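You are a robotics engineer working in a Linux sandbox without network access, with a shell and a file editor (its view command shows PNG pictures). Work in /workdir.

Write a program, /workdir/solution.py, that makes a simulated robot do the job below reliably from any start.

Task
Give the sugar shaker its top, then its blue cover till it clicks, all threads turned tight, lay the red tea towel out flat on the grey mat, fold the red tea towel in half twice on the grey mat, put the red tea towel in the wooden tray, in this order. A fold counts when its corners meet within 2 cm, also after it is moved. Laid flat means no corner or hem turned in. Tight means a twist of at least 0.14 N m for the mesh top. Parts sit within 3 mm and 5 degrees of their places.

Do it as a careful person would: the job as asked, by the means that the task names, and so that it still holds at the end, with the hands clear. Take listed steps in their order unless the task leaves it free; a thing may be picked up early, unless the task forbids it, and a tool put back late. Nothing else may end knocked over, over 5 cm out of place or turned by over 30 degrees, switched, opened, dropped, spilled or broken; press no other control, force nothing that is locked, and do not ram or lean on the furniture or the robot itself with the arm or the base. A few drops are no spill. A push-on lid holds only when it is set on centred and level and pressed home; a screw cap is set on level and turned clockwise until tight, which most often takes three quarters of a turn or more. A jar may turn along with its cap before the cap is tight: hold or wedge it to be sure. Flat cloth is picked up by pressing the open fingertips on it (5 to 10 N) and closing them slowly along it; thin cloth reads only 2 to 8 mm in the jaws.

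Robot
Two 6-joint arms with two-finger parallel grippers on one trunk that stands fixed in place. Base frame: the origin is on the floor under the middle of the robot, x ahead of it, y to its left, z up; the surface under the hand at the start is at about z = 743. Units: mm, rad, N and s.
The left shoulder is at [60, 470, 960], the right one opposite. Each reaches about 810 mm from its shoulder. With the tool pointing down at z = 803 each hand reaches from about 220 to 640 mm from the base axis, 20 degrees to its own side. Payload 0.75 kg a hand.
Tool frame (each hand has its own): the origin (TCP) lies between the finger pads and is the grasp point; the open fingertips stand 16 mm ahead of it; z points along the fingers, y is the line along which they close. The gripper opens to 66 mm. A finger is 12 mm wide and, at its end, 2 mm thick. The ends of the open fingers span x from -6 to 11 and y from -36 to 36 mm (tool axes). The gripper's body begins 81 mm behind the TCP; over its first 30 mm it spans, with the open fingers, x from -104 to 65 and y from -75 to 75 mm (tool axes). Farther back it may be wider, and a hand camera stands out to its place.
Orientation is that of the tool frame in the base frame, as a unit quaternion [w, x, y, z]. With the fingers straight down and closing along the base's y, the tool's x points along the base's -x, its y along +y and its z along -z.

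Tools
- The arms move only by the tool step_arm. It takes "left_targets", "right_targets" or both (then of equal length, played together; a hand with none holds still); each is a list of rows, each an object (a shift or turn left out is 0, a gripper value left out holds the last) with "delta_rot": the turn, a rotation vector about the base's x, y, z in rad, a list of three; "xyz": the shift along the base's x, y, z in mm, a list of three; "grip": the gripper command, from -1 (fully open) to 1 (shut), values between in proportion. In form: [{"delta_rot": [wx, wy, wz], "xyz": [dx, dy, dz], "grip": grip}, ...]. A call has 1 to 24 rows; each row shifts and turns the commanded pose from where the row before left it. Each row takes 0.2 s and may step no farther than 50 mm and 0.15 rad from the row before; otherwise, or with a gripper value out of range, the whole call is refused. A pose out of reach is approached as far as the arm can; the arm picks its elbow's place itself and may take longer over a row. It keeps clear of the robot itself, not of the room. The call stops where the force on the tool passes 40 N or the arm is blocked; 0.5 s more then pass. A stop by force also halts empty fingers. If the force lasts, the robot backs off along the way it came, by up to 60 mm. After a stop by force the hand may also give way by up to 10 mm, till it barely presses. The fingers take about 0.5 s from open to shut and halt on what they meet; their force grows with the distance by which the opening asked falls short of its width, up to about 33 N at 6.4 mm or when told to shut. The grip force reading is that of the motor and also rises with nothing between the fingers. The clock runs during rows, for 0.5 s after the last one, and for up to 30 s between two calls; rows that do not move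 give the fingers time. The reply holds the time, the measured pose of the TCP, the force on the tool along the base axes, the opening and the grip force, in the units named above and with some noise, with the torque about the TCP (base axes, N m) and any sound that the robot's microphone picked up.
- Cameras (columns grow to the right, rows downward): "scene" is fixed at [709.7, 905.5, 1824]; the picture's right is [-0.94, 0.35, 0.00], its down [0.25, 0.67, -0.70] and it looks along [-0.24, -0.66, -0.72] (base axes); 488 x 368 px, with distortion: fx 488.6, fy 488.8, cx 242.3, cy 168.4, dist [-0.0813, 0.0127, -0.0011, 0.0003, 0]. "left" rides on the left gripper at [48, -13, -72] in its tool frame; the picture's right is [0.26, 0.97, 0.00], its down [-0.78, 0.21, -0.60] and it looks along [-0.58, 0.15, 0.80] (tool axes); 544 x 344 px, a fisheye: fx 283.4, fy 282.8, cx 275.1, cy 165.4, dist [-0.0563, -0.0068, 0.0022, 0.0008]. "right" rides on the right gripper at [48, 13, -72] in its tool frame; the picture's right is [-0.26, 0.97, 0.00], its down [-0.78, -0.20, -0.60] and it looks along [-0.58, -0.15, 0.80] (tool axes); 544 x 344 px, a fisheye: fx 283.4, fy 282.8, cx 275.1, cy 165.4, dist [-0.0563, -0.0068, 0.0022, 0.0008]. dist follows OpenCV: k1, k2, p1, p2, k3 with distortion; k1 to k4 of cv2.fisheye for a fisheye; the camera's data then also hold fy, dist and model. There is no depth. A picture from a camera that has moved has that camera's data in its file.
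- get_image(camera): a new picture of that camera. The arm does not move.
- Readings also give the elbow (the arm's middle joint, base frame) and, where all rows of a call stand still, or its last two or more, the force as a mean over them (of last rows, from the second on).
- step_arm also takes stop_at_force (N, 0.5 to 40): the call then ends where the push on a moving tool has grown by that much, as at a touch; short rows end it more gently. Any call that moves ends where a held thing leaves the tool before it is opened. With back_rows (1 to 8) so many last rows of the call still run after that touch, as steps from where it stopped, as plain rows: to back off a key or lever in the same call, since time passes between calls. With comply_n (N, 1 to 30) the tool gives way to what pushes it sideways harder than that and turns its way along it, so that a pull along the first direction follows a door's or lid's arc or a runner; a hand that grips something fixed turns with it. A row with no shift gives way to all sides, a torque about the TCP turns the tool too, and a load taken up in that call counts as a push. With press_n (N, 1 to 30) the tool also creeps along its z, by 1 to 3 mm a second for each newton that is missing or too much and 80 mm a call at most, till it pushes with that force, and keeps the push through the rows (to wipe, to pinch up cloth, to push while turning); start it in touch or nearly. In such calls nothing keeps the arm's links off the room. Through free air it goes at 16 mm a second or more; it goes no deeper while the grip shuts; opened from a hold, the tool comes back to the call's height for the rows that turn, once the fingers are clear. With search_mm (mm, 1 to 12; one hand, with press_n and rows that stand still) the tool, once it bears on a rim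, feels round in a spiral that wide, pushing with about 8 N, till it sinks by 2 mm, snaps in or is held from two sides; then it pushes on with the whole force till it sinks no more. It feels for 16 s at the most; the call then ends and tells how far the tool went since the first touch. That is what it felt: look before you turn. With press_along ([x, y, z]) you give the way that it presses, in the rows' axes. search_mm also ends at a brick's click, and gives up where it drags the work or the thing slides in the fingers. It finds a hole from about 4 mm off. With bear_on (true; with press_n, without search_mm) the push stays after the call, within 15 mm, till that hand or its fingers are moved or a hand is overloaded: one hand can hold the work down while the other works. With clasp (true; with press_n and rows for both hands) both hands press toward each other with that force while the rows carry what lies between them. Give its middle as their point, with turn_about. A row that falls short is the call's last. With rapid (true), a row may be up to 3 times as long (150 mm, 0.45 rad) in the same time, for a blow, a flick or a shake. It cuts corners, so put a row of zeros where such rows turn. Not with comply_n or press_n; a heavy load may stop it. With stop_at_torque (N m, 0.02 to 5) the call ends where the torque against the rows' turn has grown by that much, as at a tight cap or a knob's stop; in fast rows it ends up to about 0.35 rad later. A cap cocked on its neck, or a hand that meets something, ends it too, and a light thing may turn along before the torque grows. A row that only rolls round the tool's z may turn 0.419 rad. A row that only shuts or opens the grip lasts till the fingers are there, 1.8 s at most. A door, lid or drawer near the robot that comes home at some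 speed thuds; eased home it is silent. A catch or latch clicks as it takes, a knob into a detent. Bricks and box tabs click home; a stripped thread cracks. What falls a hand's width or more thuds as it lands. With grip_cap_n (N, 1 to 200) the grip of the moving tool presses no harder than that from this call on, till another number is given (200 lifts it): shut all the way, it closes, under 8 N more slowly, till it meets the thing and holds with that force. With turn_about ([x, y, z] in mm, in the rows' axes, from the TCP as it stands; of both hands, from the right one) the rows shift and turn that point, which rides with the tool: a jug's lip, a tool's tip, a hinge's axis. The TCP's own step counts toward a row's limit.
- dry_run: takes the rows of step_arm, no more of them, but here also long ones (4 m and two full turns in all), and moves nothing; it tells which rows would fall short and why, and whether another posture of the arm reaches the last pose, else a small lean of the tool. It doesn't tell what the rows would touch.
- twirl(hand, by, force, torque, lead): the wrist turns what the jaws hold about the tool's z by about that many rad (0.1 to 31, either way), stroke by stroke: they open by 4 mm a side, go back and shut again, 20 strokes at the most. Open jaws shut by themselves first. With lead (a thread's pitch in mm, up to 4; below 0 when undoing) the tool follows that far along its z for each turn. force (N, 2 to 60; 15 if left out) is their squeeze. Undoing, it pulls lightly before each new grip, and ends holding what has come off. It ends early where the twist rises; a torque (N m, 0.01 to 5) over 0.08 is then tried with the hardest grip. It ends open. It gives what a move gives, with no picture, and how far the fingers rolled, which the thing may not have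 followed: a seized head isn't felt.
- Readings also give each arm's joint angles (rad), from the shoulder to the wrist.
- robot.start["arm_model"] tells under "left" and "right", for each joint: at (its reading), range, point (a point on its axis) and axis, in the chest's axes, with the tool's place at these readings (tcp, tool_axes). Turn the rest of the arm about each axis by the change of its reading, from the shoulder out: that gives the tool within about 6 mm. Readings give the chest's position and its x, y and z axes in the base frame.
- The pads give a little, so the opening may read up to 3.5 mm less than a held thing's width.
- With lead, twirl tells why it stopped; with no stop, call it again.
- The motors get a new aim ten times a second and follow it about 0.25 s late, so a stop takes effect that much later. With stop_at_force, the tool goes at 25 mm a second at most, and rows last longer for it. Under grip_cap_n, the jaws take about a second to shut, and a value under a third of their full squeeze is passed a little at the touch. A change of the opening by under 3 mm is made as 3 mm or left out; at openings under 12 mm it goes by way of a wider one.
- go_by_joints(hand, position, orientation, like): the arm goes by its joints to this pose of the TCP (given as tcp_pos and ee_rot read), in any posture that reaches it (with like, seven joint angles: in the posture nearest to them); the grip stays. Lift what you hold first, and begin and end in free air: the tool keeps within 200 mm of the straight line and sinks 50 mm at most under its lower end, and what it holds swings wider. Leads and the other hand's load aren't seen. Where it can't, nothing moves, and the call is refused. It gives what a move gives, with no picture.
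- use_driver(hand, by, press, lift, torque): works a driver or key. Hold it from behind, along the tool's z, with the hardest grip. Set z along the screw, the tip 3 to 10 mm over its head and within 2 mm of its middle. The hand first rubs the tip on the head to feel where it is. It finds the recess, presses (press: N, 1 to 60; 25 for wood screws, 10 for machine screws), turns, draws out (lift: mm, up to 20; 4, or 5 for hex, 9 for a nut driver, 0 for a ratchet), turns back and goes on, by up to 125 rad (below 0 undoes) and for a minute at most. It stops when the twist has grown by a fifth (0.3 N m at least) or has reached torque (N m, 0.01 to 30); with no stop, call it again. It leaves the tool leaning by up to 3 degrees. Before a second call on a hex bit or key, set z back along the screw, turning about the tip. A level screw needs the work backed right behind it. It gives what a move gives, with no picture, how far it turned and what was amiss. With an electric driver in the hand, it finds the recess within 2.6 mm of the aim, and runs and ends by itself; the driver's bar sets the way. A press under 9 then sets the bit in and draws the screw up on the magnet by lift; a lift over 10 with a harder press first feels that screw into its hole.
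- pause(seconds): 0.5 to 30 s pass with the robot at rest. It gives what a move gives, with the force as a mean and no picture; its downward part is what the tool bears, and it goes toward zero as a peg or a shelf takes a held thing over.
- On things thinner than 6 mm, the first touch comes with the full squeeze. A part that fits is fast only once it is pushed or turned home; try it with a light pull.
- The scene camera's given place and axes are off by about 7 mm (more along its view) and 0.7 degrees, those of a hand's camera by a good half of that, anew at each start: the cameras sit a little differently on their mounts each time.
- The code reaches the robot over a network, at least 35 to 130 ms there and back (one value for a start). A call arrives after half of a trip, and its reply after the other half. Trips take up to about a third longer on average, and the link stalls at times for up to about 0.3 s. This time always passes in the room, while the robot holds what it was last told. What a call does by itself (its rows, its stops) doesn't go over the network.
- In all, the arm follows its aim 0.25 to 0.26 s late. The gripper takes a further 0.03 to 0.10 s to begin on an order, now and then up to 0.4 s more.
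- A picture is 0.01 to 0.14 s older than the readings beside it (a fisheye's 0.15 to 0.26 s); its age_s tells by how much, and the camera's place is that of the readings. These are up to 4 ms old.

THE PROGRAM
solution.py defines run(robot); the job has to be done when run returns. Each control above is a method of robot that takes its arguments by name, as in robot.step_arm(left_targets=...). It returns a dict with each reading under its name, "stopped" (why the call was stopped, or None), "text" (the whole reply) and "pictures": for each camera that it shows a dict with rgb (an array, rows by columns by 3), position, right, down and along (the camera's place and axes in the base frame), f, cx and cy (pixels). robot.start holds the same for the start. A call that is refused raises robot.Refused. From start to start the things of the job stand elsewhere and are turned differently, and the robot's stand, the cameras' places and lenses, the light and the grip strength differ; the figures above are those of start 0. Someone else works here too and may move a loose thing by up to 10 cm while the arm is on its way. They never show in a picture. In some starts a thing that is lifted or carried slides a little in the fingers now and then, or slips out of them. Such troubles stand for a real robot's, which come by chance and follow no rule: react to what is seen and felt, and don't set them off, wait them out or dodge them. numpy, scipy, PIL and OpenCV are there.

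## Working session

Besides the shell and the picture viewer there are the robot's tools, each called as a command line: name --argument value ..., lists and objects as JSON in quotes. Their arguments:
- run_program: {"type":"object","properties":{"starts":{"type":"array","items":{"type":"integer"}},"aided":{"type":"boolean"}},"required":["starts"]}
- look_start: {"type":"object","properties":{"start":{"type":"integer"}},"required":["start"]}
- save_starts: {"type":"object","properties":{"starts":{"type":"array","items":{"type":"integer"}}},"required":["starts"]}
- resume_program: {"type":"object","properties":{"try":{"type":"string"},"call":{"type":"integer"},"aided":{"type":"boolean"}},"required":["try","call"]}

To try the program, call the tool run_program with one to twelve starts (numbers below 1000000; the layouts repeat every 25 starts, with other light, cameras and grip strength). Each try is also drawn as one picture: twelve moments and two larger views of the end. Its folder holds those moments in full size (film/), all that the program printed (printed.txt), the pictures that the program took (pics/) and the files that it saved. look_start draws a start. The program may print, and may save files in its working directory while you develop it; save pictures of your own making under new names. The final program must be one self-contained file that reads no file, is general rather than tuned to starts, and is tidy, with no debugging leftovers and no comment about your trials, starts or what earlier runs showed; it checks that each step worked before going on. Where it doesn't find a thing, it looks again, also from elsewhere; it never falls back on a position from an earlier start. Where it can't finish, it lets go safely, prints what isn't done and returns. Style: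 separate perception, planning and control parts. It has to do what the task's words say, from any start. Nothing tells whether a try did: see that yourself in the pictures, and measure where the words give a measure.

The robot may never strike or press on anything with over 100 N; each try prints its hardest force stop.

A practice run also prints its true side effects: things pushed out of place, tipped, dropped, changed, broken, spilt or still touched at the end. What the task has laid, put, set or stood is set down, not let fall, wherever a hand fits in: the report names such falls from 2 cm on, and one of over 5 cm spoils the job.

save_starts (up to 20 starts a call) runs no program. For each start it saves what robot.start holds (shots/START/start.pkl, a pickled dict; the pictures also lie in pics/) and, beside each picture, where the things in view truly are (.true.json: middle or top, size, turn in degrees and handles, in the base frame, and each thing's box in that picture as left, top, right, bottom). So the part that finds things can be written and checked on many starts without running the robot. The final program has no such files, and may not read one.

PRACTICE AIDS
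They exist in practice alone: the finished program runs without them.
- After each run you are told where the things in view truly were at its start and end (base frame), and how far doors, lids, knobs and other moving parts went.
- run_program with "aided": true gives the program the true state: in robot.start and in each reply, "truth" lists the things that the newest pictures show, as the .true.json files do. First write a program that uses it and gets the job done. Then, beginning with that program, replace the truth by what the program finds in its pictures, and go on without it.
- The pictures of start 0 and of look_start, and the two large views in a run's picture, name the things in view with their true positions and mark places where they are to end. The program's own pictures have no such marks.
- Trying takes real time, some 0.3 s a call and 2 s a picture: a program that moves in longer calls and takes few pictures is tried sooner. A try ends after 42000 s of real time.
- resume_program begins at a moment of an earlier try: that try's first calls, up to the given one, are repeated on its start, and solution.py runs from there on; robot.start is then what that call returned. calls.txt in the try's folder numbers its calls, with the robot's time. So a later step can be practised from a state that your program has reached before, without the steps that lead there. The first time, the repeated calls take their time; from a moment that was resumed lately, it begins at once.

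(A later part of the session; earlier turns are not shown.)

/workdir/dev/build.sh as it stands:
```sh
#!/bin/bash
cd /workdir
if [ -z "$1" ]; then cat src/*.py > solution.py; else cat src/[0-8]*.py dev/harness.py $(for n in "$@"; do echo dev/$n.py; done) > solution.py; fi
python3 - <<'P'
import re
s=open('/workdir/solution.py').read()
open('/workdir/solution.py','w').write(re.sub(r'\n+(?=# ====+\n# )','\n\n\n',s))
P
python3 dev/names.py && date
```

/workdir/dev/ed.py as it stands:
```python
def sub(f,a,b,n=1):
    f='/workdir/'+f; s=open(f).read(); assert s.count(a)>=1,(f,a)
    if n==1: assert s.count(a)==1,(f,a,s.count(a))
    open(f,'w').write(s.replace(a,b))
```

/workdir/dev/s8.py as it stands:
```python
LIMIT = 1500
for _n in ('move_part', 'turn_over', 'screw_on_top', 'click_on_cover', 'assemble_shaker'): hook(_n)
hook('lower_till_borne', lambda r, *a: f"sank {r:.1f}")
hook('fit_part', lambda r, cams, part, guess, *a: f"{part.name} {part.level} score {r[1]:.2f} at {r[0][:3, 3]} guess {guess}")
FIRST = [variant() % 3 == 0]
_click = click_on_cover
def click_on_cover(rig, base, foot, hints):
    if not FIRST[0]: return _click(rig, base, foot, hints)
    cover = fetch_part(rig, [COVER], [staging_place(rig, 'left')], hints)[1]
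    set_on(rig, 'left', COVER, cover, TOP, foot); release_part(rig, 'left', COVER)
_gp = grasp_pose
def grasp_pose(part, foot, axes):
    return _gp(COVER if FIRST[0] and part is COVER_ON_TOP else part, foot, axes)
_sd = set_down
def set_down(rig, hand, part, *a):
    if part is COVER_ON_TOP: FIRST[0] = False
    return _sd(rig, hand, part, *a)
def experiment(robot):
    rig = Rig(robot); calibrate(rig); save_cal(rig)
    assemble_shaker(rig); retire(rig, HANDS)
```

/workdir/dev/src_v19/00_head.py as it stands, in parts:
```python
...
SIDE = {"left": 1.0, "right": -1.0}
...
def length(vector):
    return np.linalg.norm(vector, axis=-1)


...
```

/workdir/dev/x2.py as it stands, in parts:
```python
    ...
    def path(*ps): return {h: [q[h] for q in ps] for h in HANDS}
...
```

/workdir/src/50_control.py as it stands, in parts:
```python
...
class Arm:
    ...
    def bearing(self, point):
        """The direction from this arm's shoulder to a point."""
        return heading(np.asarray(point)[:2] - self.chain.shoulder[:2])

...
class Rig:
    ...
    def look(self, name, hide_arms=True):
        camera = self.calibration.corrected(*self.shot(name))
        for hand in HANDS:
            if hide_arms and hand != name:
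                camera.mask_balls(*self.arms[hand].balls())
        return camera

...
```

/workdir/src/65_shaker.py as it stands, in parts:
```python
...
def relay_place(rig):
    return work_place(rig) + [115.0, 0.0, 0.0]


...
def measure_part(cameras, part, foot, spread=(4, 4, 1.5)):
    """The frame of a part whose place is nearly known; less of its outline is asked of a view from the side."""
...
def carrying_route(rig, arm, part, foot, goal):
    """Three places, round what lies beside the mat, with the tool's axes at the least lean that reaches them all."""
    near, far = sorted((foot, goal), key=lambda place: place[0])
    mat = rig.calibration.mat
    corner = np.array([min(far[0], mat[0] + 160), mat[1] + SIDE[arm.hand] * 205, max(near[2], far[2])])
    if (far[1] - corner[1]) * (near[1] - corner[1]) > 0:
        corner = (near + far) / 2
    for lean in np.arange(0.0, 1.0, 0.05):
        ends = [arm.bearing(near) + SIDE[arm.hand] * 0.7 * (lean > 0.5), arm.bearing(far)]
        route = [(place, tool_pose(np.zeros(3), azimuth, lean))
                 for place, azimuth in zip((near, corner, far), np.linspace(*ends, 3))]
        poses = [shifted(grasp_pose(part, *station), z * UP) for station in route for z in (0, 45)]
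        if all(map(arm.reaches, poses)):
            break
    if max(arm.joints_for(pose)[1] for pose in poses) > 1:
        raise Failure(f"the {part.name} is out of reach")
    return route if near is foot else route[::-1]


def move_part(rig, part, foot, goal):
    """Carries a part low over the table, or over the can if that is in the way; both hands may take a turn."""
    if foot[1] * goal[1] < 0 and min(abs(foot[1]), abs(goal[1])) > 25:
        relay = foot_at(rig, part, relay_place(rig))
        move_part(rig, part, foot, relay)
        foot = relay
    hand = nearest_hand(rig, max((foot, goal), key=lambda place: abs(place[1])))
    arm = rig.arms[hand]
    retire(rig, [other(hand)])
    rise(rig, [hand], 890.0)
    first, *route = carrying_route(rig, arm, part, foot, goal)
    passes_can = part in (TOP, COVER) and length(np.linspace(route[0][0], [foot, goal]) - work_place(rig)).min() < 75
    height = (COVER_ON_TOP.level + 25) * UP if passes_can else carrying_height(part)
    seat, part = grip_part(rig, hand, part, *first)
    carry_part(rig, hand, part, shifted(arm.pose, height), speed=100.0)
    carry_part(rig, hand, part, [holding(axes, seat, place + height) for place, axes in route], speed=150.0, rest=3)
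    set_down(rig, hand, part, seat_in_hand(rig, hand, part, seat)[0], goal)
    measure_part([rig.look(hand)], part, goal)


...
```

```bash
cd /workdir && for s in 400 402 408; do echo == $s; grep -h -B9 "PRINT" runs/137_start$s/log.txt | cut -c1-260 | grep -v "^--"; done; grep -h "lower_till\|sank" runs/137_*/log.txt | head
```

```text
== 400
[62 82s] >> < fit_part mesh top 0.0 score 0.61 at [ 703.5 -457.   740.5] guess [ 704.5 -457.   741. ]
[62 82s] >> < fit_part mesh top 0.0 score 0.26 at [ 694.  -291.2  741.2] guess [ 689.5 -289.   741. ]
[62 82s] >> < fit_part mesh top 0.0 score 0.19 at [ 543.8 -388.3  741.1] guess [ 545.5 -388.   741. ]
[62 82s] >> < fit_part mesh top 0.0 score 0.22 at [ 642.7 -261.3  741.3] guess [ 641.5 -262.   741. ]
[63 85s]    . step_arm  [5] 2.0s r p[671.9, -453.8, 842.9] F[-10.4, -0.3, 1.1] M[0.02, 0.16, 0.01] w65.7 g0.1 
[64 87s]    . step_arm  [6] 1.6s r p[693.0, -457.0, 794.0] F[-12.5, -0.1, 2.1] M[-0.04, 0.22, -0.01] w65.7 g0.1 
[65 87s] look 13 right grip_part can [322, -2, 784] y-52 t0 | top [702, -531, 750] y-83 t0 | cover [725, 241, 746] y-55 t0 | towel own [[390, 315, 742], [424, 227, 741], [496, 242, 770], [512, 443, 741]] top 804.0 open 0.26
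[65 87s] >> < fit_part mesh top 0.0 score 0.18 at [ 707.3 -444.5  740.2] guess [ 703.5 -457.   740. ]
[65 87s] >> < move_part FAILED the mesh top is not where it was
[65 87s] >> PRINT Setback: the mesh top is not where it was
== 402
[41 55s] look 5 right seat_in_hand can [322, -1, 837] y-32 t1 | top [632, -450, 750] y-73 t0 | cover [704, 202, 746] y-128 t0 | towel own [[390, 315, 742], [424, 227, 741], [496, 242, 770], [512, 443, 741]] top 804.0 open 0.26
[41 55s] >> < fit_part shaker can 0.0 score 0.58 at [320.8   1.1 794.9] guess [319.6  -0.4 794.1]
[42 57s]    . step_arm  [4] 1.6s r p[320.3, 1.4, 824.4] F[0.1, 0.4, 1.8] M[-0.14, 0.03, 0.03] w53.0 g33.1 
[43 58s]    . step_arm  [3] 1.3s r p[320.3, 1.2, 816.7] F[1.3, 1.3, 3.7] M[-0.34, 0.12, -0.06] w53.0 g32.8 
[44 59s]    . step_arm  [1] 0.8s r p[320.7, 1.0, 815.8] F[0.2, 0.7, 0.8] M[0.06, -0.07, 0.03] w66.0 g0.0 
[45 61s]    . step_arm  [5] 1.1s r p[309.0, -17.8, 857.8] F[3.0, 6.5, -2.9] M[0.14, -0.05, -0.01] w66.0 g0.1 
[46 61s] look 6 right move_part can [322, -1, 784] y-32 t0 | top [632, -450, 750] y-73 t0 | cover [704, 202, 746] y-128 t0 | towel own [[390, 315, 742], [424, 227, 741], [496, 242, 770], [512, 443, 741]] top 804.0 open 0.26
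[46 61s] >> < fit_part shaker can 0.0 score 0.42 at [319.   -1.2 743.5] guess [320.5   0.  743. ]
[46 61s] >> < move_part FAILED the shaker can is not where it was
[46 61s] >> PRINT Setback: the shaker can is not where it was
[149 204s] >> < fit_part blue cover 0.0 score 0.85 at [704.7 202.9 739.7] guess [699.7 204.2 740. ]
[149 204s] >> < fit_part blue cover 0.0 score 0.35 at [704.9 202.7 740. ] guess [704.7 202.9 739.7]
[149 204s] >> < fit_part blue cover 0.0 score 0.85 at [704.7 202.9 739.7] guess [699.7 204.2 740. ]
[150 205s]    . step_arm  [3] 1.1s l p[695.8, 211.5, 780.7] F[-11.9, 4.4, 2.4] M[-0.05, -0.18, 0.0] w65.8 g0.1 
[151 206s]    . step_arm  [3] 1.2s l p[690.7, 213.5, 772.9] F[5.6, -1.7, 0.9] M[0.05, 0.21, 0.02] w65.8 g0.2 
[152 207s]    . step_arm  [3] 0.9s l p[696.4, 210.7, 783.4] F[-3.8, 1.0, -2.9] M[-0.02, -0.2, -0.02] w65.8 g0.1 
[153 208s]    . step_arm  [3] 0.9s l p[692.0, 212.5, 775.3] F[12.7, -6.0, -3.8] M[0.12, 0.18, 0.0] w65.8 g0.1 
[154 210s]    . step_arm  [4] 1.0s l p[708.8, 205.7, 769.1] F[-12.9, 5.9, 2.6] M[-0.12, -0.18, 0.01] w65.8 g0.1 
[154 210s] >> < move_part FAILED the fingers did not get round the blue cover
[154 210s] >> PRINT Setback: the fingers did not get round the blue cover
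== 408
[139 198s] look 26 left find_part can [321, -5, 784] y-67 t0 | top [321, -5, 825] y-94 t0 | cover [600, 270, 746] y-71 t0 | towel own [[390, 315, 742], [424, 227, 741], [496, 242, 770], [512, 443, 741]] top 804.0 open 0.26
[139 198s] >> < fit_part blue cover 0.0 score 0.89 at [597.3 270.7 740.8] guess [596. 271. 741.]
[140 200s]    . step_arm  [4] 1.2s l p[578.4, 282.2, 838.2] F[1.9, -0.6, 2.8] M[0.02, 0.13, 0.02] w65.8 g0.1 
[141 202s]    . step_arm  [6] 1.7s l p[597.1, 274.4, 785.1] F[-8.1, 3.1, 2.3] M[0.05, 0.14, -0.02] w65.8 g0.1 
[142 202s] look 27 left grip_part can [321, -5, 784] y-67 t0 | top [321, -5, 825] y-94 t0 | cover [668, 198, 746] y-74 t0 | towel own [[390, 315, 742], [424, 227, 741], [496, 242, 770], [512, 443, 741]] top 804.0 open 0.26
[142 202s] >> < fit_part blue cover 0.0 score 0.00 at [597.3 270.7 740. ] guess [597.3 270.7 740. ]
[142 202s] >> < fit_part blue cover 0.0 score 0.01 at [597.3 270.7 740. ] guess [597.3 270.7 740. ]
[142 202s] >> < fit_part blue cover 0.0 score 0.00 at [597.3 270.7 740. ] guess [597.3 270.7 740. ]
[142 202s] >> < move_part FAILED the blue cover is not where it was
[142 202s] >> PRINT Setback: the blue cover is not where it was
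```

```bash
cd /workdir && python3 - <<'P'
import sys
sys.path.insert(0,'dev')
from ed import sub
f='src/65_shaker.py'
sub(f,'''    measure_part([rig.look(hand)], part, goal)
''','''    if part.level > 0:
        measure_part([rig.look(hand)], part, goal)
''')
P
dev/build.sh hooks hooks2 s8
```

```text
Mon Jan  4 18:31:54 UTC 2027
```

run_program --starts '[412,413,414,415,416,417,418,419,420,421,422,423]' --aided true

```text
start 412: the program ran to its end; ended at 300 s after 219 calls; force stops 0; side effects: none; picture: runs/138_start412/film.png
truly, at the start (base frame, mm): shaker can middle [699.0, -238.0, 781.0], turned -120.0 degrees; mesh top middle [630.0, -412.0, 750.0], turned -67.0 degrees; blue cover middle [736.0, 317.0, 746.0], turned -56.0 degrees; red tea towel middle [428.0, 441.0, 762.0], its own corners [[390.0, 415.0, 742.0], [424.0, 327.0, 741.0], [496.0, 342.0, 770.0], [512.0, 543.0, 741.0]], 26% lying open; grey mat top [443.0, 40.0, 743.0], turned -90.0 degrees; linen tray top [407.0, -376.0, 745.0], turned -85.0 degrees; wooden tray middle [407.0, -376.0, 752.0], turned -85.0 degrees; tea towel middle [68.0, 1048.0, 913.0], its own corners [[-46.0, 881.0, 911.0], [-41.0, 883.0, 913.0], [-42.0, 890.0, 914.0], [-42.0, 894.0, 916.0]], 26% lying open
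truly, at the end (base frame, mm): shaker can middle [698.0, -239.0, 781.0], turned -105.0 degrees; mesh top middle [698.0, -239.0, 822.0], turned 143.0 degrees; blue cover middle [698.0, -239.0, 831.0], turned -61.0 degrees; red tea towel middle [428.0, 441.0, 762.0], its own corners [[390.0, 415.0, 742.0], [424.0, 327.0, 741.0], [496.0, 342.0, 770.0], [512.0, 543.0, 741.0]], 26% lying open; grey mat top [443.0, 40.0, 743.0], turned -90.0 degrees; linen tray top [407.0, -376.0, 745.0], turned -85.0 degrees; wooden tray middle [407.0, -376.0, 752.0], turned -85.0 degrees

start 413: the program ran to its end; ended at 377 s after 269 calls; force stops 0; side effects: none; picture: runs/138_start413/film.png
truly, at the start (base frame, mm): shaker can middle [654.0, -432.0, 781.0], turned -89.0 degrees; mesh top middle [772.0, -417.0, 750.0], turned -102.0 degrees; blue cover middle [660.0, 257.0, 746.0], turned -61.0 degrees; red tea towel middle [478.0, 291.0, 762.0], its own corners [[440.0, 265.0, 742.0], [474.0, 177.0, 741.0], [546.0, 192.0, 770.0], [562.0, 393.0, 741.0]], 26% lying open; grey mat top [493.0, -110.0, 743.0], turned -90.0 degrees; linen tray top [463.0, -532.0, 745.0], turned -91.0 degrees; wooden tray middle [463.0, -532.0, 752.0], turned -91.0 degrees
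truly, at the end (base frame, mm): shaker can middle [651.0, -435.0, 781.0], turned 123.0 degrees; mesh top middle [651.0, -435.0, 822.0], turned 64.0 degrees; blue cover middle [651.0, -435.0, 831.0], turned -109.0 degrees; red tea towel middle [478.0, 291.0, 762.0], its own corners [[440.0, 265.0, 742.0], [474.0, 177.0, 741.0], [546.0, 192.0, 770.0], [562.0, 393.0, 741.0]], 26% lying open; grey mat top [493.0, -110.0, 743.0], turned -90.0 degrees; linen tray top [463.0, -532.0, 745.0], turned -91.0 degrees; wooden tray middle [463.0, -532.0, 752.0], turned -91.0 degrees; tea towel middle [118.0, 898.0, 913.0], its own corners [[4.0, 731.0, 911.0], [9.0, 733.0, 913.0], [8.0, 740.0, 914.0], [8.0, 744.0, 916.0]], 26% lying open

start 414: the program ran to its end; ended at 467 s after 328 calls; force stops 0; side effects: none; picture: runs/138_start414/film.png
truly, at the start (base frame, mm): shaker can middle [638.0, -397.0, 781.0], turned -61.0 degrees; mesh top middle [623.0, -489.0, 750.0], turned -87.0 degrees; blue cover middle [679.0, 137.0, 746.0], turned -98.0 degrees; red tea towel middle [428.0, 341.0, 762.0], its own corners [[390.0, 315.0, 742.0], [424.0, 227.0, 741.0], [496.0, 242.0, 770.0], [512.0, 443.0, 741.0]], 26% lying open; grey mat top [443.0, -60.0, 743.0], turned -90.0 degrees; linen tray top [405.0, -459.0, 745.0], turned -96.0 degrees; tea towel middle [68.0, 948.0, 913.0], its own corners [[-46.0, 781.0, 911.0], [-41.0, 783.0, 913.0], [-42.0, 790.0, 914.0], [-42.0, 794.0, 916.0]], 26% lying open
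truly, at the end (base frame, mm): shaker can middle [635.0, -398.0, 781.0], turned -81.0 degrees; mesh top middle [635.0, -398.0, 822.0], turned 82.0 degrees; blue cover middle [635.0, -398.0, 831.0], turned -169.0 degrees; red tea towel middle [428.0, 341.0, 762.0], its own corners [[390.0, 315.0, 742.0], [424.0, 227.0, 741.0], [496.0, 242.0, 770.0], [512.0, 443.0, 741.0]], 26% lying open; grey mat top [443.0, -60.0, 743.0], turned -90.0 degrees; linen tray top [405.0, -459.0, 745.0], turned -96.0 degrees; wooden tray middle [405.0, -459.0, 752.0], turned -96.0 degrees

start 415: the program ran to its end; ended at 429 s after 294 calls; force stops 0; side effects: none; picture: runs/138_start415/film.png
truly, at the start (base frame, mm): shaker can middle [699.0, -345.0, 781.0], turned -62.0 degrees; mesh top middle [674.0, -456.0, 750.0], turned -102.0 degrees; blue cover middle [594.0, 268.0, 746.0], turned -63.0 degrees; red tea towel middle [428.0, 341.0, 762.0], its own corners [[390.0, 315.0, 742.0], [424.0, 227.0, 741.0], [496.0, 242.0, 770.0], [512.0, 443.0, 741.0]], 26% lying open; grey mat top [443.0, -60.0, 743.0], turned -90.0 degrees; linen tray top [419.0, -444.0, 745.0], turned -93.0 degrees; tea towel middle [68.0, 948.0, 913.0], its own corners [[-46.0, 781.0, 911.0], [-41.0, 783.0, 913.0], [-42.0, 790.0, 914.0], [-42.0, 794.0, 916.0]], 26% lying open; wooden tray middle [419.0, -444.0, 752.0], turned -93.0 degrees
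truly, at the end (base frame, mm): shaker can middle [699.0, -348.0, 781.0], turned -40.0 degrees; mesh top middle [699.0, -348.0, 822.0], turned 108.0 degrees; blue cover middle [699.0, -348.0, 831.0], turned -154.0 degrees; red tea towel middle [428.0, 341.0, 762.0], its own corners [[390.0, 315.0, 742.0], [424.0, 227.0, 741.0], [496.0, 242.0, 770.0], [512.0, 443.0, 741.0]], 26% lying open; grey mat top [443.0, -60.0, 743.0], turned -90.0 degrees; linen tray top [419.0, -444.0, 745.0], turned -93.0 degrees; wooden tray middle [419.0, -444.0, 752.0], turned -93.0 degrees

start 416: the program ran to its end; ended at 270 s after 195 calls; force stops 0; side effects: none; picture: runs/138_start416/film.png
truly, at the start (base frame, mm): shaker can middle [717.0, -352.0, 781.0], turned -85.0 degrees; mesh top middle [639.0, -351.0, 750.0], turned -95.0 degrees; blue cover middle [575.0, 277.0, 746.0], turned -89.0 degrees; red tea towel middle [428.0, 341.0, 762.0], its own corners [[390.0, 316.0, 742.0], [424.0, 228.0, 741.0], [496.0, 242.0, 770.0], [512.0, 443.0, 741.0]], 26% lying open; grey mat top [443.0, -60.0, 743.0], turned -90.0 degrees; linen tray top [414.0, -444.0, 745.0], turned -85.0 degrees
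truly, at the end (base frame, mm): shaker can middle [722.0, -352.0, 781.0], turned -105.0 degrees; mesh top middle [722.0, -352.0, 822.0], turned 70.0 degrees; blue cover middle [722.0, -352.0, 831.0], turned -175.0 degrees; red tea towel middle [428.0, 341.0, 762.0], its own corners [[390.0, 316.0, 742.0], [424.0, 228.0, 741.0], [496.0, 242.0, 770.0], [512.0, 443.0, 741.0]], 26% lying open; grey mat top [443.0, -60.0, 743.0], turned -90.0 degrees; linen tray top [414.0, -444.0, 745.0], turned -85.0 degrees; wooden tray middle [414.0, -444.0, 752.0], turned -85.0 degrees

start 417: the program ran to its end; ended at 559 s after 382 calls; force stops 0; side effects: none; picture: runs/138_start417/film.png
truly, at the start (base frame, mm): shaker can middle [686.0, -259.0, 781.0], turned -70.0 degrees; mesh top middle [601.0, -469.0, 750.0], turned -103.0 degrees; blue cover middle [678.0, 161.0, 746.0], turned -104.0 degrees; red tea towel middle [428.0, 341.0, 762.0], its own corners [[390.0, 315.0, 742.0], [424.0, 227.0, 741.0], [496.0, 242.0, 770.0], [512.0, 443.0, 741.0]], 26% lying open; grey mat top [443.0, -60.0, 743.0], turned -90.0 degrees; linen tray top [408.0, -430.0, 745.0], turned -90.0 degrees; wooden tray middle [408.0, -430.0, 752.0], turned -90.0 degrees
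truly, at the end (base frame, mm): shaker can middle [689.0, -259.0, 781.0], turned -81.0 degrees; mesh top middle [689.0, -259.0, 822.0], turned 83.0 degrees; blue cover middle [689.0, -259.0, 831.0], turned 163.0 degrees; red tea towel middle [428.0, 341.0, 762.0], its own corners [[390.0, 315.0, 742.0], [424.0, 227.0, 741.0], [496.0, 242.0, 770.0], [512.0, 443.0, 741.0]], 26% lying open; grey mat top [443.0, -60.0, 743.0], turned -90.0 degrees; linen tray top [408.0, -430.0, 745.0], turned -90.0 degrees; wooden tray middle [408.0, -430.0, 752.0], turned -90.0 degrees

start 418: the program ran to its end; ended at 382 s after 268 calls; force stops 0; side effects: none; picture: runs/138_start418/film.png
truly, at the start (base frame, mm): shaker can middle [714.0, -275.0, 781.0], turned -123.0 degrees; mesh top middle [622.0, -384.0, 750.0], turned -88.0 degrees; blue cover middle [656.0, 219.0, 746.0], turned -59.0 degrees; red tea towel middle [428.0, 341.0, 762.0], its own corners [[390.0, 316.0, 742.0], [424.0, 228.0, 741.0], [496.0, 242.0, 770.0], [512.0, 443.0, 741.0]], 26% lying open; grey mat top [443.0, -60.0, 743.0], turned -90.0 degrees; linen tray top [409.0, -445.0, 745.0], turned -93.0 degrees; tea towel middle [68.0, 948.0, 913.0], its own corners [[-46.0, 781.0, 911.0], [-41.0, 783.0, 913.0], [-42.0, 790.0, 914.0], [-42.0, 794.0, 916.0]], 26% lying open
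truly, at the end (base frame, mm): shaker can middle [715.0, -272.0, 781.0], turned -83.0 degrees; mesh top middle [715.0, -272.0, 822.0], turned -2.0 degrees; blue cover middle [715.0, -272.0, 831.0], turned -100.0 degrees; red tea towel middle [428.0, 341.0, 762.0], its own corners [[390.0, 316.0, 742.0], [424.0, 228.0, 741.0], [496.0, 242.0, 770.0], [512.0, 443.0, 741.0]], 26% lying open; grey mat top [443.0, -60.0, 743.0], turned -90.0 degrees; linen tray top [409.0, -445.0, 745.0], turned -93.0 degrees; wooden tray middle [409.0, -445.0, 752.0], turned -93.0 degrees

start 419: the program ran to its end; ended at 321 s after 224 calls; force stops 0; side effects: none; picture: runs/138_start419/film.png
truly, at the start (base frame, mm): shaker can middle [636.0, -298.0, 781.0], turned -121.0 degrees; mesh top middle [736.0, -350.0, 750.0], turned -62.0 degrees; blue cover middle [707.0, 240.0, 746.0], turned -79.0 degrees; red tea towel middle [428.0, 441.0, 762.0], its own corners [[390.0, 415.0, 742.0], [424.0, 327.0, 741.0], [496.0, 342.0, 770.0], [512.0, 543.0, 741.0]], 26% lying open; grey mat top [443.0, 40.0, 743.0], turned -90.0 degrees; linen tray top [423.0, -376.0, 745.0], turned -89.0 degrees; wooden tray middle [423.0, -376.0, 752.0], turned -89.0 degrees; tea towel middle [68.0, 1048.0, 913.0], its own corners [[-46.0, 881.0, 911.0], [-41.0, 883.0, 913.0], [-42.0, 890.0, 914.0], [-42.0, 894.0, 916.0]], 26% lying open
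truly, at the end (base frame, mm): shaker can middle [633.0, -299.0, 781.0], turned -147.0 degrees; mesh top middle [633.0, -299.0, 822.0], turned 45.0 degrees; blue cover middle [633.0, -299.0, 831.0], turned -119.0 degrees; red tea towel middle [428.0, 441.0, 762.0], its own corners [[390.0, 415.0, 742.0], [424.0, 327.0, 741.0], [496.0, 342.0, 770.0], [512.0, 543.0, 741.0]], 26% lying open; grey mat top [443.0, 40.0, 743.0], turned -90.0 degrees; linen tray top [423.0, -376.0, 745.0], turned -89.0 degrees; wooden tray middle [423.0, -376.0, 752.0], turned -89.0 degrees

start 420: the program ran to its end; ended at 447 s after 322 calls; force stops 1, the hardest at 40 N; side effects: none; picture: runs/138_start420/film.png
truly, at the start (base frame, mm): shaker can middle [713.0, -286.0, 781.0], turned -63.0 degrees; mesh top middle [676.0, -445.0, 750.0], turned -63.0 degrees; blue cover middle [566.0, 233.0, 746.0], turned -100.0 degrees; red tea towel middle [428.0, 341.0, 762.0], its own corners [[390.0, 315.0, 742.0], [424.0, 227.0, 741.0], [496.0, 242.0, 770.0], [512.0, 443.0, 741.0]], 26% lying open; grey mat top [443.0, -60.0, 743.0], turned -90.0 degrees; linen tray top [418.0, -440.0, 745.0], turned -91.0 degrees; tea towel middle [68.0, 948.0, 913.0], its own corners [[-46.0, 781.0, 911.0], [-41.0, 783.0, 913.0], [-42.0, 790.0, 914.0], [-42.0, 794.0, 916.0]], 26% lying open; wooden tray middle [418.0, -440.0, 752.0], turned -91.0 degrees
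truly, at the end (base frame, mm): shaker can middle [713.0, -285.0, 781.0], turned -82.0 degrees; mesh top middle [713.0, -285.0, 822.0], turned 113.0 degrees; blue cover middle [713.0, -285.0, 832.0], turned 164.0 degrees; red tea towel middle [428.0, 341.0, 762.0], its own corners [[390.0, 315.0, 742.0], [424.0, 227.0, 741.0], [496.0, 242.0, 770.0], [512.0, 443.0, 741.0]], 26% lying open; grey mat top [443.0, -60.0, 743.0], turned -90.0 degrees; linen tray top [418.0, -440.0, 745.0], turned -91.0 degrees; wooden tray middle [418.0, -440.0, 752.0], turned -91.0 degrees; tea towel middle [68.0, 948.0, 913.0], its own corners [[-46.0, 781.0, 911.0], [-41.0, 783.0, 913.0], [-42.0, 790.0, 914.0], [-42.0, 794.0, 916.0]], 26% lying open

start 421: the program ran to its end; ended at 291 s after 213 calls; force stops 0; side effects: none; picture: runs/138_start421/film.png
truly, at the start (base frame, mm): shaker can middle [643.0, -390.0, 781.0], turned -58.0 degrees; mesh top middle [677.0, -487.0, 750.0], turned -103.0 degrees; blue cover middle [694.0, 235.0, 746.0], turned -61.0 degrees; red tea towel middle [428.0, 341.0, 762.0], its own corners [[390.0, 315.0, 742.0], [424.0, 227.0, 741.0], [496.0, 242.0, 770.0], [512.0, 443.0, 741.0]], 26% lying open; grey mat top [443.0, -60.0, 743.0], turned -90.0 degrees; linen tray top [408.0, -450.0, 745.0], turned -99.0 degrees; tea towel middle [68.0, 948.0, 913.0], its own corners [[-46.0, 781.0, 911.0], [-41.0, 783.0, 913.0], [-42.0, 790.0, 914.0], [-42.0, 794.0, 916.0]], 26% lying open; wooden tray middle [408.0, -450.0, 752.0], turned -99.0 degrees
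truly, at the end (base frame, mm): shaker can middle [644.0, -389.0, 781.0], turned -72.0 degrees; mesh top middle [644.0, -389.0, 822.0], turned 74.0 degrees; blue cover middle [644.0, -389.0, 832.0], turned -111.0 degrees; red tea towel middle [428.0, 341.0, 762.0], its own corners [[390.0, 315.0, 742.0], [424.0, 227.0, 741.0], [496.0, 242.0, 770.0], [512.0, 443.0, 741.0]], 26% lying open; grey mat top [443.0, -60.0, 743.0], turned -90.0 degrees; linen tray top [408.0, -450.0, 745.0], turned -99.0 degrees; wooden tray middle [408.0, -450.0, 752.0], turned -99.0 degrees

start 422: the program ran to its end; ended at 304 s after 224 calls; force stops 0; side effects: none; picture: runs/138_start422/film.png
truly, at the start (base frame, mm): shaker can middle [729.0, -315.0, 781.0], turned -100.0 degrees; mesh top middle [608.0, -394.0, 750.0], turned -77.0 degrees; blue cover middle [681.0, 227.0, 746.0], turned -100.0 degrees; red tea towel middle [428.0, 341.0, 762.0], its own corners [[390.0, 315.0, 742.0], [424.0, 227.0, 741.0], [496.0, 242.0, 770.0], [512.0, 443.0, 741.0]], 26% lying open; grey mat top [443.0, -60.0, 743.0], turned -90.0 degrees; linen tray top [409.0, -454.0, 745.0], turned -86.0 degrees; tea towel middle [68.0, 948.0, 913.0], its own corners [[-46.0, 781.0, 911.0], [-41.0, 783.0, 913.0], [-42.0, 790.0, 914.0], [-42.0, 794.0, 916.0]], 26% lying open; wooden tray middle [409.0, -454.0, 752.0], turned -86.0 degrees
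truly, at the end (base frame, mm): shaker can middle [730.0, -312.0, 781.0], turned -134.0 degrees; mesh top middle [730.0, -312.0, 822.0], turned 55.0 degrees; blue cover middle [730.0, -312.0, 831.0], turned -102.0 degrees; red tea towel middle [428.0, 341.0, 762.0], its own corners [[390.0, 315.0, 742.0], [424.0, 227.0, 741.0], [496.0, 242.0, 770.0], [512.0, 443.0, 741.0]], 26% lying open; grey mat top [443.0, -60.0, 743.0], turned -90.0 degrees; linen tray top [409.0, -454.0, 745.0], turned -86.0 degrees; wooden tray middle [409.0, -454.0, 752.0], turned -86.0 degrees

start 423: the program ran to its end; ended at 461 s after 319 calls; force stops 0; side effects: none; picture: runs/138_start423/film.png
truly, at the start (base frame, mm): shaker can middle [667.0, -305.0, 781.0], turned -79.0 degrees; mesh top middle [659.0, -408.0, 750.0], turned -77.0 degrees; blue cover middle [691.0, 242.0, 746.0], turned -72.0 degrees; red tea towel middle [428.0, 441.0, 762.0], its own corners [[390.0, 415.0, 742.0], [424.0, 327.0, 741.0], [496.0, 342.0, 770.0], [512.0, 543.0, 741.0]], 26% lying open; grey mat top [443.0, 40.0, 743.0], turned -90.0 degrees; linen tray top [419.0, -369.0, 745.0], turned -87.0 degrees; tea towel middle [68.0, 1048.0, 913.0], its own corners [[-46.0, 881.0, 911.0], [-41.0, 883.0, 913.0], [-42.0, 890.0, 914.0], [-42.0, 894.0, 916.0]], 26% lying open
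truly, at the end (base frame, mm): shaker can middle [666.0, -304.0, 781.0], turned -91.0 degrees; mesh top middle [666.0, -304.0, 822.0], turned 103.0 degrees; blue cover middle [666.0, -304.0, 831.0], turned 179.0 degrees; red tea towel middle [428.0, 441.0, 762.0], its own corners [[390.0, 415.0, 742.0], [424.0, 327.0, 741.0], [496.0, 342.0, 770.0], [512.0, 543.0, 741.0]], 26% lying open; grey mat top [443.0, 40.0, 743.0], turned -90.0 degrees; linen tray top [419.0, -369.0, 745.0], turned -87.0 degrees; wooden tray middle [419.0, -369.0, 752.0], turned -87.0 degrees
```

```bash
cd /workdir; grep -H "PRINT\|sank" runs/138_*/log.txt | sed 's/runs.138_start//; s/.log.txt//' | cut -c1-140; for s in runs/138_*; do grep -B1 "< move_part *$" $s/log.txt | grep "fit_part blue cover 85" | cut -d' ' -f10; done | sort | tr '\n' ' '; grep -B6 -A3 "STOP:.*force" runs/138_start420/log.txt | cut -c1-300
```

```text
412:[214 294s] >> < lower_till_borne sank 0.3
413:[98 141s] >> PRINT Setback: the mesh top did not screw tight
413:[101 148s] >> < lower_till_borne sank 38.4
413:[264 371s] >> < lower_till_borne sank 0.3
414:[195 277s] >> < lower_till_borne sank 84.9
414:[195 277s] >> PRINT Setback: the can is no longer under the blue cover
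414:[197 281s] >> < lower_till_borne sank -0.0
414:[212 307s] >> PRINT Setback: the blue cover came off
414:[323 461s] >> < lower_till_borne sank 0.6
415:[56 80s] >> PRINT Setback: the mesh top is not where it was
415:[93 130s] >> PRINT Setback: the mesh top slid in the fingers
415:[96 137s] >> < lower_till_borne sank 40.5
415:[158 232s] >> PRINT Setback: the mesh top does not sit down on the can
415:[289 422s] >> < lower_till_borne sank 0.1
416:[190 264s] >> < lower_till_borne sank 3.2
417:[192 280s] >> < lower_till_borne sank 82.0
417:[192 280s] >> PRINT Setback: the can is no longer under the blue cover
417:[194 284s] >> < lower_till_borne sank 0.1
417:[209 312s] >> PRINT Setback: the blue cover came off
417:[233 352s] >> PRINT Setback: the blue cover is not where it was
417:[290 428s] >> PRINT Setback: the mesh top is not where it was
417:[293 435s] >> < lower_till_borne sank 31.7
417:[315 468s] >> < lower_till_borne sank -0.0
417:[377 552s] >> < lower_till_borne sank 0.3
418:[137 195s] >> PRINT Setback: the mesh top does not sit down on the can
418:[263 376s] >> < lower_till_borne sank 1.2
419:[81 115s] >> PRINT Setback: the mesh top slipped out of the fingers
419:[219 314s] >> < lower_till_borne sank 0.2
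420:[193 265s] >> < lower_till_borne sank 87.3
420:[193 265s] >> PRINT Setback: the can is no longer under the blue cover
420:[195 269s] >> < lower_till_borne sank -0.0
420:[210 296s] >> PRINT Setback: the blue cover came off
420:[317 441s] >> < lower_till_borne sank 2.2
421:[208 284s] >> < lower_till_borne sank -0.0
422:[137 193s] >> PRINT Setback: the blue cover is not where it was
422:[219 298s] >> < lower_till_borne sank 1.6
423:[192 274s] >> < lower_till_borne sank 86.1
423:[192 274s] >> PRINT Setback: the can is no longer under the blue cover
423:[194 277s] >> < lower_till_borne sank 0.1
423:[209 304s] >> PRINT Setback: the blue cover came off
423:[314 454s] >> < lower_till_borne sank 0.2
0.78 0.79 0.80 0.81 0.82 0.83 0.84 0.87 0.88 0.88 0.89 0.91 [238 338s]    . step_arm  [2] 1.4s r p[713.7, -288.5, 760.3] F[-11.1, -2.2, 1.4] M[0.03, -0.2, -0.01] w54.9 g21.8 
[239 339s]    . step_arm  [2] 1.5s r p[712.9, -289.4, 783.8] F[-0.6, 1.2, -3.9] M[0.02, -0.16, -0.02] w54.9 g22.0 
[240 344s]    . step_arm  [18] 6.4s r p[442.3, -0.4, 802.8] F[-3.7, -8.3, 2.6] M[0.19, -0.02, 0.22] w54.9 g22.3 
[241 344s] look 56 right seat_in_hand can [323, 2, 784] y-42 t0 | top [323, 2, 825] y153 t0 | cover [440, 5, 789] y-142 t2 | towel own [[390, 315, 742], [424, 227, 741], [496, 242, 770], [512, 443, 741]] top 804.0 open 0.26
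[241 344s] >> < fit_part blue cover 0.0 score 0.65 at [449.5  -1.4 783.1] guess [448.8  -0.6 783.8]
[242 345s]    . step_arm  [3] 2.0s r p[449.3, 6.2, 806.7] F[3.1, -2.9, 24.2] M[-0.28, 2.27, 0.29] w54.9 g22.0 
[243 346s]    . step_arm  [8] 2.5s r p[453.1, 7.9, 808.3] F[3.6, 3.0, 5.6] M[-0.06, 0.81, 0.13] w54.9 g22.0 stops so far: 1, the hardest at 40 N stopped in row 5 (right hand): the force on the tool passed its limit at 40 N (the readings are from after the stop); the commanded pose is now the measure
[244 347s]    . step_arm  [1] 1.1s r p[452.5, 7.2, 807.7] F[-1.5, -2.7, 4.8] M[0.14, 0.67, 0.31] w65.9 g0.1 stops so far: 1, the hardest at 40 N 
[245 349s]    . step_arm  [4] 1.2s r p[433.3, 5.5, 840.2] F[4.7, 7.3, -3.1] M[0.18, -0.02, 0.07] w65.9 g0.1 stops so far: 1, the hardest at 40 N 
[245 349s] >> < move_part 
```

```bash
cd /workdir && grep "look\|PRINT\|< move_part" runs/138_start417/log.txt | awk -F'|' '{print $1 $2 $3}' | sed -n '45,100p' | cut -c1-170
```

```text
[199 290s] look 39 right rescue_shaker can [327, -9, 784] y-41 t0  top [327, -9, 825] y123 t0  cover [686, -261, 746] y-137 t0 
[201 293s] look 40 right rescue_shaker can [327, -9, 784] y-41 t0  top [327, -9, 825] y123 t0  cover [686, -261, 746] y-137 t0 
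[203 303s] look 41 right find_part can [327, -9, 784] y-41 t0  top [327, -9, 825] y123 t0  cover [686, -261, 746] y-137 t0 
[205 305s] look 42 right find_part can [327, -9, 784] y-41 t0  top [327, -9, 825] y123 t0  cover [686, -261, 746] y-137 t0 
[207 310s] look 43 right find_part can [327, -9, 784] y-41 t0  top [327, -9, 825] y123 t0  cover [686, -261, 746] y-137 t0 
[209 312s] look 44 right find_part can [327, -9, 784] y-41 t0  top [327, -9, 825] y123 t0  cover [686, -261, 746] y-137 t0 
[209 312s] >> PRINT Setback: the blue cover came off
[212 322s] look 45 left find_part can [327, -9, 784] y-41 t0  top [327, -9, 825] y123 t0  cover [686, -261, 746] y-137 t0 
[214 324s] look 46 left find_part can [327, -9, 784] y-41 t0  top [327, -9, 825] y123 t0  cover [686, -261, 746] y-137 t0 
[216 328s] look 47 left find_part can [327, -9, 784] y-41 t0  top [327, -9, 825] y123 t0  cover [686, -261, 746] y-137 t0 
[218 330s] look 48 left find_part can [327, -9, 784] y-41 t0  top [327, -9, 825] y123 t0  cover [686, -261, 746] y-137 t0 
[221 336s] look 49 right find_part can [327, -9, 784] y-41 t0  top [327, -9, 825] y123 t0  cover [686, -261, 746] y-137 t0 
[223 338s] look 50 right find_part can [327, -9, 784] y-41 t0  top [327, -9, 825] y123 t0  cover [686, -261, 746] y-137 t0 
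[226 343s] look 51 scene search_targets can [327, -9, 784] y-41 t0  top [327, -9, 825] y123 t0  cover [686, -261, 746] y-137 t0 
[228 346s] look 52 right find_part can [327, -9, 784] y-41 t0  top [327, -9, 825] y123 t0  cover [686, -261, 746] y-137 t0 
[230 349s] look 53 right find_part can [327, -9, 784] y-41 t0  top [327, -9, 825] y123 t0  cover [686, -261, 746] y-137 t0 
[233 352s] look 54 right grip_part can [327, -9, 784] y-41 t0  top [327, -9, 825] y123 t0  cover [697, -202, 746] y-137 t0 
[233 352s] >> < move_part FAILED the blue cover is not where it was
[233 352s] >> < move_part FAILED the blue cover is not where it was
[233 352s] >> PRINT Setback: the blue cover is not where it was
[237 357s] look 55 right find_part can [327, -9, 784] y-41 t0  top [327, -9, 825] y123 t0  cover [697, -202, 746] y-137 t0 
[239 359s] look 56 right find_part can [327, -9, 784] y-41 t0  top [327, -9, 825] y123 t0  cover [697, -202, 746] y-137 t0 
[242 363s] look 57 right grip_part can [327, -9, 784] y-41 t0  top [327, -9, 825] y123 t0  cover [697, -202, 746] y-137 t0 
[246 367s] look 58 right close_on_part can [327, -9, 784] y-41 t0  top [327, -9, 825] y123 t0  cover [697, -202, 746] y-137 t0 
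[250 373s] look 59 right seat_in_hand can [313, -2, 784] y-36 t0  top [313, -2, 825] y129 t0  cover [443, -3, 787] y-150 t1 
[254 379s] >> < move_part 
[259 390s] look 60 left grip_part can [292, -2, 784] y-36 t0  top [292, -2, 825] y128 t0  cover [436, -1, 749] y-150 t0 
[263 394s] look 61 left close_on_part can [292, -2, 784] y-36 t0  top [292, -2, 825] y128 t0  cover [436, -1, 749] y-150 t0 
[268 400s] look 62 left seat_in_hand can [292, -2, 784] y-36 t0  top [292, -2, 825] y128 t0  cover [375, 133, 785] y-146 t0 
[272 405s] >> < move_part 
[275 408s] look 63 left grip_part can [292, -2, 784] y-36 t0  top [292, -2, 825] y128 t0  cover [375, 135, 749] y-146 t0 
[281 415s] look 64 left close_on_part can [292, -2, 784] y-36 t0  top [292, -2, 825] y128 t0  cover [375, 135, 749] y-146 t0 
[287 422s] look 65 left set_on can [292, -2, 784] y-36 t0  top [292, -2, 825] y128 t0  cover [393, 15, 879] y-160 t0 
[289 425s] look 66 left set_on can [292, -2, 784] y-36 t0  top [292, -2, 825] y128 t0  cover [273, -50, 881] y-160 t1 
[290 428s] >> PRINT Setback: the mesh top is not where it was
[298 441s] look 67 left find_part can [292, -2, 784] y-36 t0  top [292, -2, 825] y128 t0  cover [375, 136, 749] y-140 t0 
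[300 443s] look 68 left find_part can [292, -2, 784] y-36 t0  top [292, -2, 825] y128 t0  cover [375, 136, 749] y-140 t0 
[304 454s] look 69 right grip_part can [292, -2, 784] y-36 t0  top [292, -2, 825] y128 t0  cover [375, 136, 749] y-140 t0 
[307 457s] look 70 right close_on_part can [292, -2, 784] y-36 t0  top [292, -2, 825] y128 t0  cover [375, 136, 749] y-140 t0 
[311 461s] look 71 right seat_in_hand can [325, -1, 825] y-40 t1  top [325, -1, 866] y125 t1  cover [375, 136, 749] y-140 t0 
[318 470s] look 72 right move_part can [325, 0, 784] y-40 t0  top [325, 0, 825] y125 t0  cover [375, 136, 749] y-140 t0 
[318 470s] >> < move_part 
[322 478s] look 73 left find_part can [325, 0, 784] y-40 t0  top [325, 0, 825] y125 t0  cover [375, 136, 749] y-140 t0 
[324 481s] look 74 left find_part can [325, 0, 784] y-40 t0  top [325, 0, 825] y125 t0  cover [375, 136, 749] y-140 t0 
[327 484s] look 75 left grip_part can [325, 0, 784] y-40 t0  top [325, 0, 825] y125 t0  cover [375, 136, 749] y-140 t0 
[330 487s] look 76 left close_on_part can [325, 0, 784] y-40 t0  top [325, 0, 825] y125 t0  cover [375, 136, 749] y-140 t0 
[334 492s] look 77 left set_on can [325, 0, 784] y-40 t0  top [325, 0, 825] y125 t0  cover [389, 25, 880] y-153 t1 
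[336 494s] look 78 left set_on can [325, 0, 784] y-40 t0  top [325, 0, 825] y125 t0  cover [268, -41, 881] y-154 t0 
[338 497s] look 79 left seat_in_hand can [325, 0, 784] y-40 t0  top [325, 0, 825] y125 t0  cover [324, 0, 867] y-153 t0 
[348 508s] look 80 left click_on_cover can [325, 0, 784] y-40 t0  top [325, 0, 825] y125 t0  cover [325, 0, 836] y-155 t0 
[359 522s] look 81 left find_part can [325, 0, 784] y-39 t0  top [325, 0, 825] y126 t0  cover [325, 0, 834] y-155 t0 
[361 524s] look 82 left find_part can [325, 0, 784] y-39 t0  top [325, 0, 825] y126 t0  cover [325, 0, 834] y-155 t0 
[365 534s] look 83 right grip_part can [325, 0, 784] y-39 t0  top [325, 0, 825] y126 t0  cover [325, 0, 834] y-155 t0 
[368 537s] look 84 right close_on_part can [325, 0, 784] y-39 t0  top [325, 0, 825] y126 t0  cover [325, 0, 834] y-155 t0 
[373 545s] look 85 right seat_in_hand can [688, -261, 816] y-81 t0  top [687, -261, 857] y84 t0  cover [687, -261, 866] y164 t0 
[380 556s] look 86 right move_part can [689, -259, 781] y-81 t0  top [689, -259, 822] y83 t0  cover [689, -259, 831] y163 t0 
```

```bash
cd /workdir && python3 - <<'P'
import sys
sys.path.insert(0,'dev')
from ed import sub
f='src/65_shaker.py'
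sub(f,'''    for lean in np.arange(0.0, 1.0, 0.05):
        ends = [arm.bearing(near) + SIDE[arm.hand] * 0.7 * (lean > 0.5), arm.bearing(far)]
''','''    twist = -0.3 if length((near - relay_place(rig))[:2]) < 30 else 0.7
    for lean in np.arange(0.0, 1.0, 0.05):
        ends = [arm.bearing(near) + SIDE[arm.hand] * twist * (lean > 0.5), arm.bearing(far)]
''')
P
sed -i 's/FIRST = \[variant() % 3 == 0\]/FIRST = [True]/' dev/s8.py; dev/build.sh hooks hooks2 s8
```

```text
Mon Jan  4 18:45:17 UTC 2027
```

run_program --starts '[442,445,447,427]' --aided true

```text
start 442: the program ran to its end; ended at 514 s after 351 calls; force stops 0; side effects: none; picture: runs/139_start442/film.png
truly, at the start (base frame, mm): shaker can middle [686.0, -259.0, 781.0], turned -70.0 degrees; mesh top middle [601.0, -469.0, 750.0], turned -103.0 degrees; blue cover middle [678.0, 161.0, 746.0], turned -104.0 degrees; red tea towel middle [428.0, 341.0, 762.0], its own corners [[390.0, 315.0, 742.0], [424.0, 227.0, 741.0], [496.0, 242.0, 770.0], [512.0, 443.0, 741.0]], 26% lying open; grey mat top [443.0, -60.0, 743.0], turned -90.0 degrees; linen tray top [408.0, -430.0, 745.0], turned -90.0 degrees; tea towel middle [68.0, 948.0, 913.0], its own corners [[-46.0, 781.0, 911.0], [-41.0, 783.0, 913.0], [-42.0, 790.0, 914.0], [-42.0, 794.0, 916.0]], 26% lying open; wooden tray middle [408.0, -430.0, 752.0], turned -90.0 degrees
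truly, at the end (base frame, mm): shaker can middle [691.0, -259.0, 781.0], turned -90.0 degrees; mesh top middle [691.0, -259.0, 822.0], turned 76.0 degrees; blue cover middle [691.0, -259.0, 832.0], turned -164.0 degrees; red tea towel middle [428.0, 341.0, 762.0], its own corners [[390.0, 315.0, 742.0], [424.0, 227.0, 741.0], [496.0, 242.0, 770.0], [512.0, 443.0, 741.0]], 26% lying open; grey mat top [443.0, -60.0, 743.0], turned -90.0 degrees; linen tray top [408.0, -430.0, 745.0], turned -90.0 degrees; wooden tray middle [408.0, -430.0, 752.0], turned -90.0 degrees

start 445: the program ran to its end; ended at 434 s after 306 calls; force stops 0; side effects: none; picture: runs/139_start445/film.png
truly, at the start (base frame, mm): shaker can middle [713.0, -286.0, 781.0], turned -63.0 degrees; mesh top middle [676.0, -445.0, 750.0], turned -63.0 degrees; blue cover middle [566.0, 233.0, 746.0], turned -100.0 degrees; red tea towel middle [428.0, 341.0, 762.0], its own corners [[390.0, 315.0, 742.0], [424.0, 227.0, 741.0], [496.0, 242.0, 770.0], [512.0, 443.0, 741.0]], 26% lying open; grey mat top [443.0, -60.0, 743.0], turned -90.0 degrees; linen tray top [418.0, -440.0, 745.0], turned -91.0 degrees; wooden tray middle [418.0, -440.0, 752.0], turned -91.0 degrees
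truly, at the end (base frame, mm): shaker can middle [717.0, -284.0, 781.0], turned -71.0 degrees; mesh top middle [717.0, -284.0, 822.0], turned 121.0 degrees; blue cover middle [717.0, -284.0, 833.0], turned 173.0 degrees; red tea towel middle [428.0, 341.0, 762.0], its own corners [[390.0, 315.0, 742.0], [424.0, 227.0, 741.0], [496.0, 242.0, 770.0], [512.0, 443.0, 741.0]], 26% lying open; grey mat top [443.0, -60.0, 743.0], turned -90.0 degrees; linen tray top [418.0, -440.0, 745.0], turned -91.0 degrees; wooden tray middle [418.0, -440.0, 752.0], turned -91.0 degrees

start 447: the program ran to its end; ended at 475 s after 343 calls; force stops 0; side effects: none; picture: runs/139_start447/film.png
truly, at the start (base frame, mm): shaker can middle [729.0, -315.0, 781.0], turned -100.0 degrees; mesh top middle [608.0, -394.0, 750.0], turned -77.0 degrees; blue cover middle [681.0, 227.0, 746.0], turned -100.0 degrees; red tea towel middle [428.0, 341.0, 762.0], its own corners [[390.0, 315.0, 742.0], [424.0, 227.0, 741.0], [496.0, 242.0, 770.0], [512.0, 443.0, 741.0]], 26% lying open; grey mat top [443.0, -60.0, 743.0], turned -90.0 degrees; linen tray top [409.0, -454.0, 745.0], turned -86.0 degrees; tea towel middle [68.0, 948.0, 913.0], its own corners [[-46.0, 781.0, 911.0], [-41.0, 783.0, 913.0], [-42.0, 790.0, 914.0], [-42.0, 794.0, 916.0]], 26% lying open; wooden tray middle [409.0, -454.0, 752.0], turned -86.0 degrees
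truly, at the end (base frame, mm): shaker can middle [732.0, -313.0, 781.0], turned -106.0 degrees; mesh top middle [732.0, -313.0, 822.0], turned 148.0 degrees; blue cover middle [732.0, -313.0, 831.0], turned -116.0 degrees; red tea towel middle [428.0, 341.0, 762.0], its own corners [[390.0, 315.0, 742.0], [424.0, 227.0, 741.0], [496.0, 242.0, 770.0], [512.0, 443.0, 741.0]], 26% lying open; grey mat top [443.0, -60.0, 743.0], turned -90.0 degrees; linen tray top [409.0, -454.0, 745.0], turned -86.0 degrees; wooden tray middle [409.0, -454.0, 752.0], turned -86.0 degrees

start 427: the program ran to its end; ended at 439 s after 313 calls; force stops 0; side effects: none; picture: runs/139_start427/film.png
truly, at the start (base frame, mm): shaker can middle [715.0, -313.0, 781.0], turned -80.0 degrees; mesh top middle [632.0, -450.0, 750.0], turned -73.0 degrees; blue cover middle [704.0, 202.0, 746.0], turned -128.0 degrees; red tea towel middle [428.0, 341.0, 762.0], its own corners [[390.0, 315.0, 742.0], [424.0, 227.0, 741.0], [496.0, 242.0, 770.0], [512.0, 443.0, 741.0]], 26% lying open; grey mat top [443.0, -60.0, 743.0], turned -90.0 degrees; linen tray top [414.0, -475.0, 745.0], turned -89.0 degrees; tea towel middle [68.0, 948.0, 913.0], its own corners [[-46.0, 781.0, 911.0], [-41.0, 783.0, 913.0], [-42.0, 790.0, 914.0], [-42.0, 794.0, 916.0]], 26% lying open; wooden tray middle [414.0, -475.0, 752.0], turned -89.0 degrees
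truly, at the end (base frame, mm): shaker can middle [717.0, -317.0, 781.0], turned -98.0 degrees; mesh top middle [717.0, -317.0, 822.0], turned 99.0 degrees; blue cover middle [717.0, -317.0, 832.0], turned 165.0 degrees; red tea towel middle [428.0, 341.0, 762.0], its own corners [[390.0, 315.0, 742.0], [424.0, 227.0, 741.0], [496.0, 242.0, 770.0], [512.0, 443.0, 741.0]], 26% lying open; grey mat top [443.0, -60.0, 743.0], turned -90.0 degrees; linen tray top [414.0, -475.0, 745.0], turned -89.0 degrees; wooden tray middle [414.0, -475.0, 752.0], turned -89.0 degrees
```

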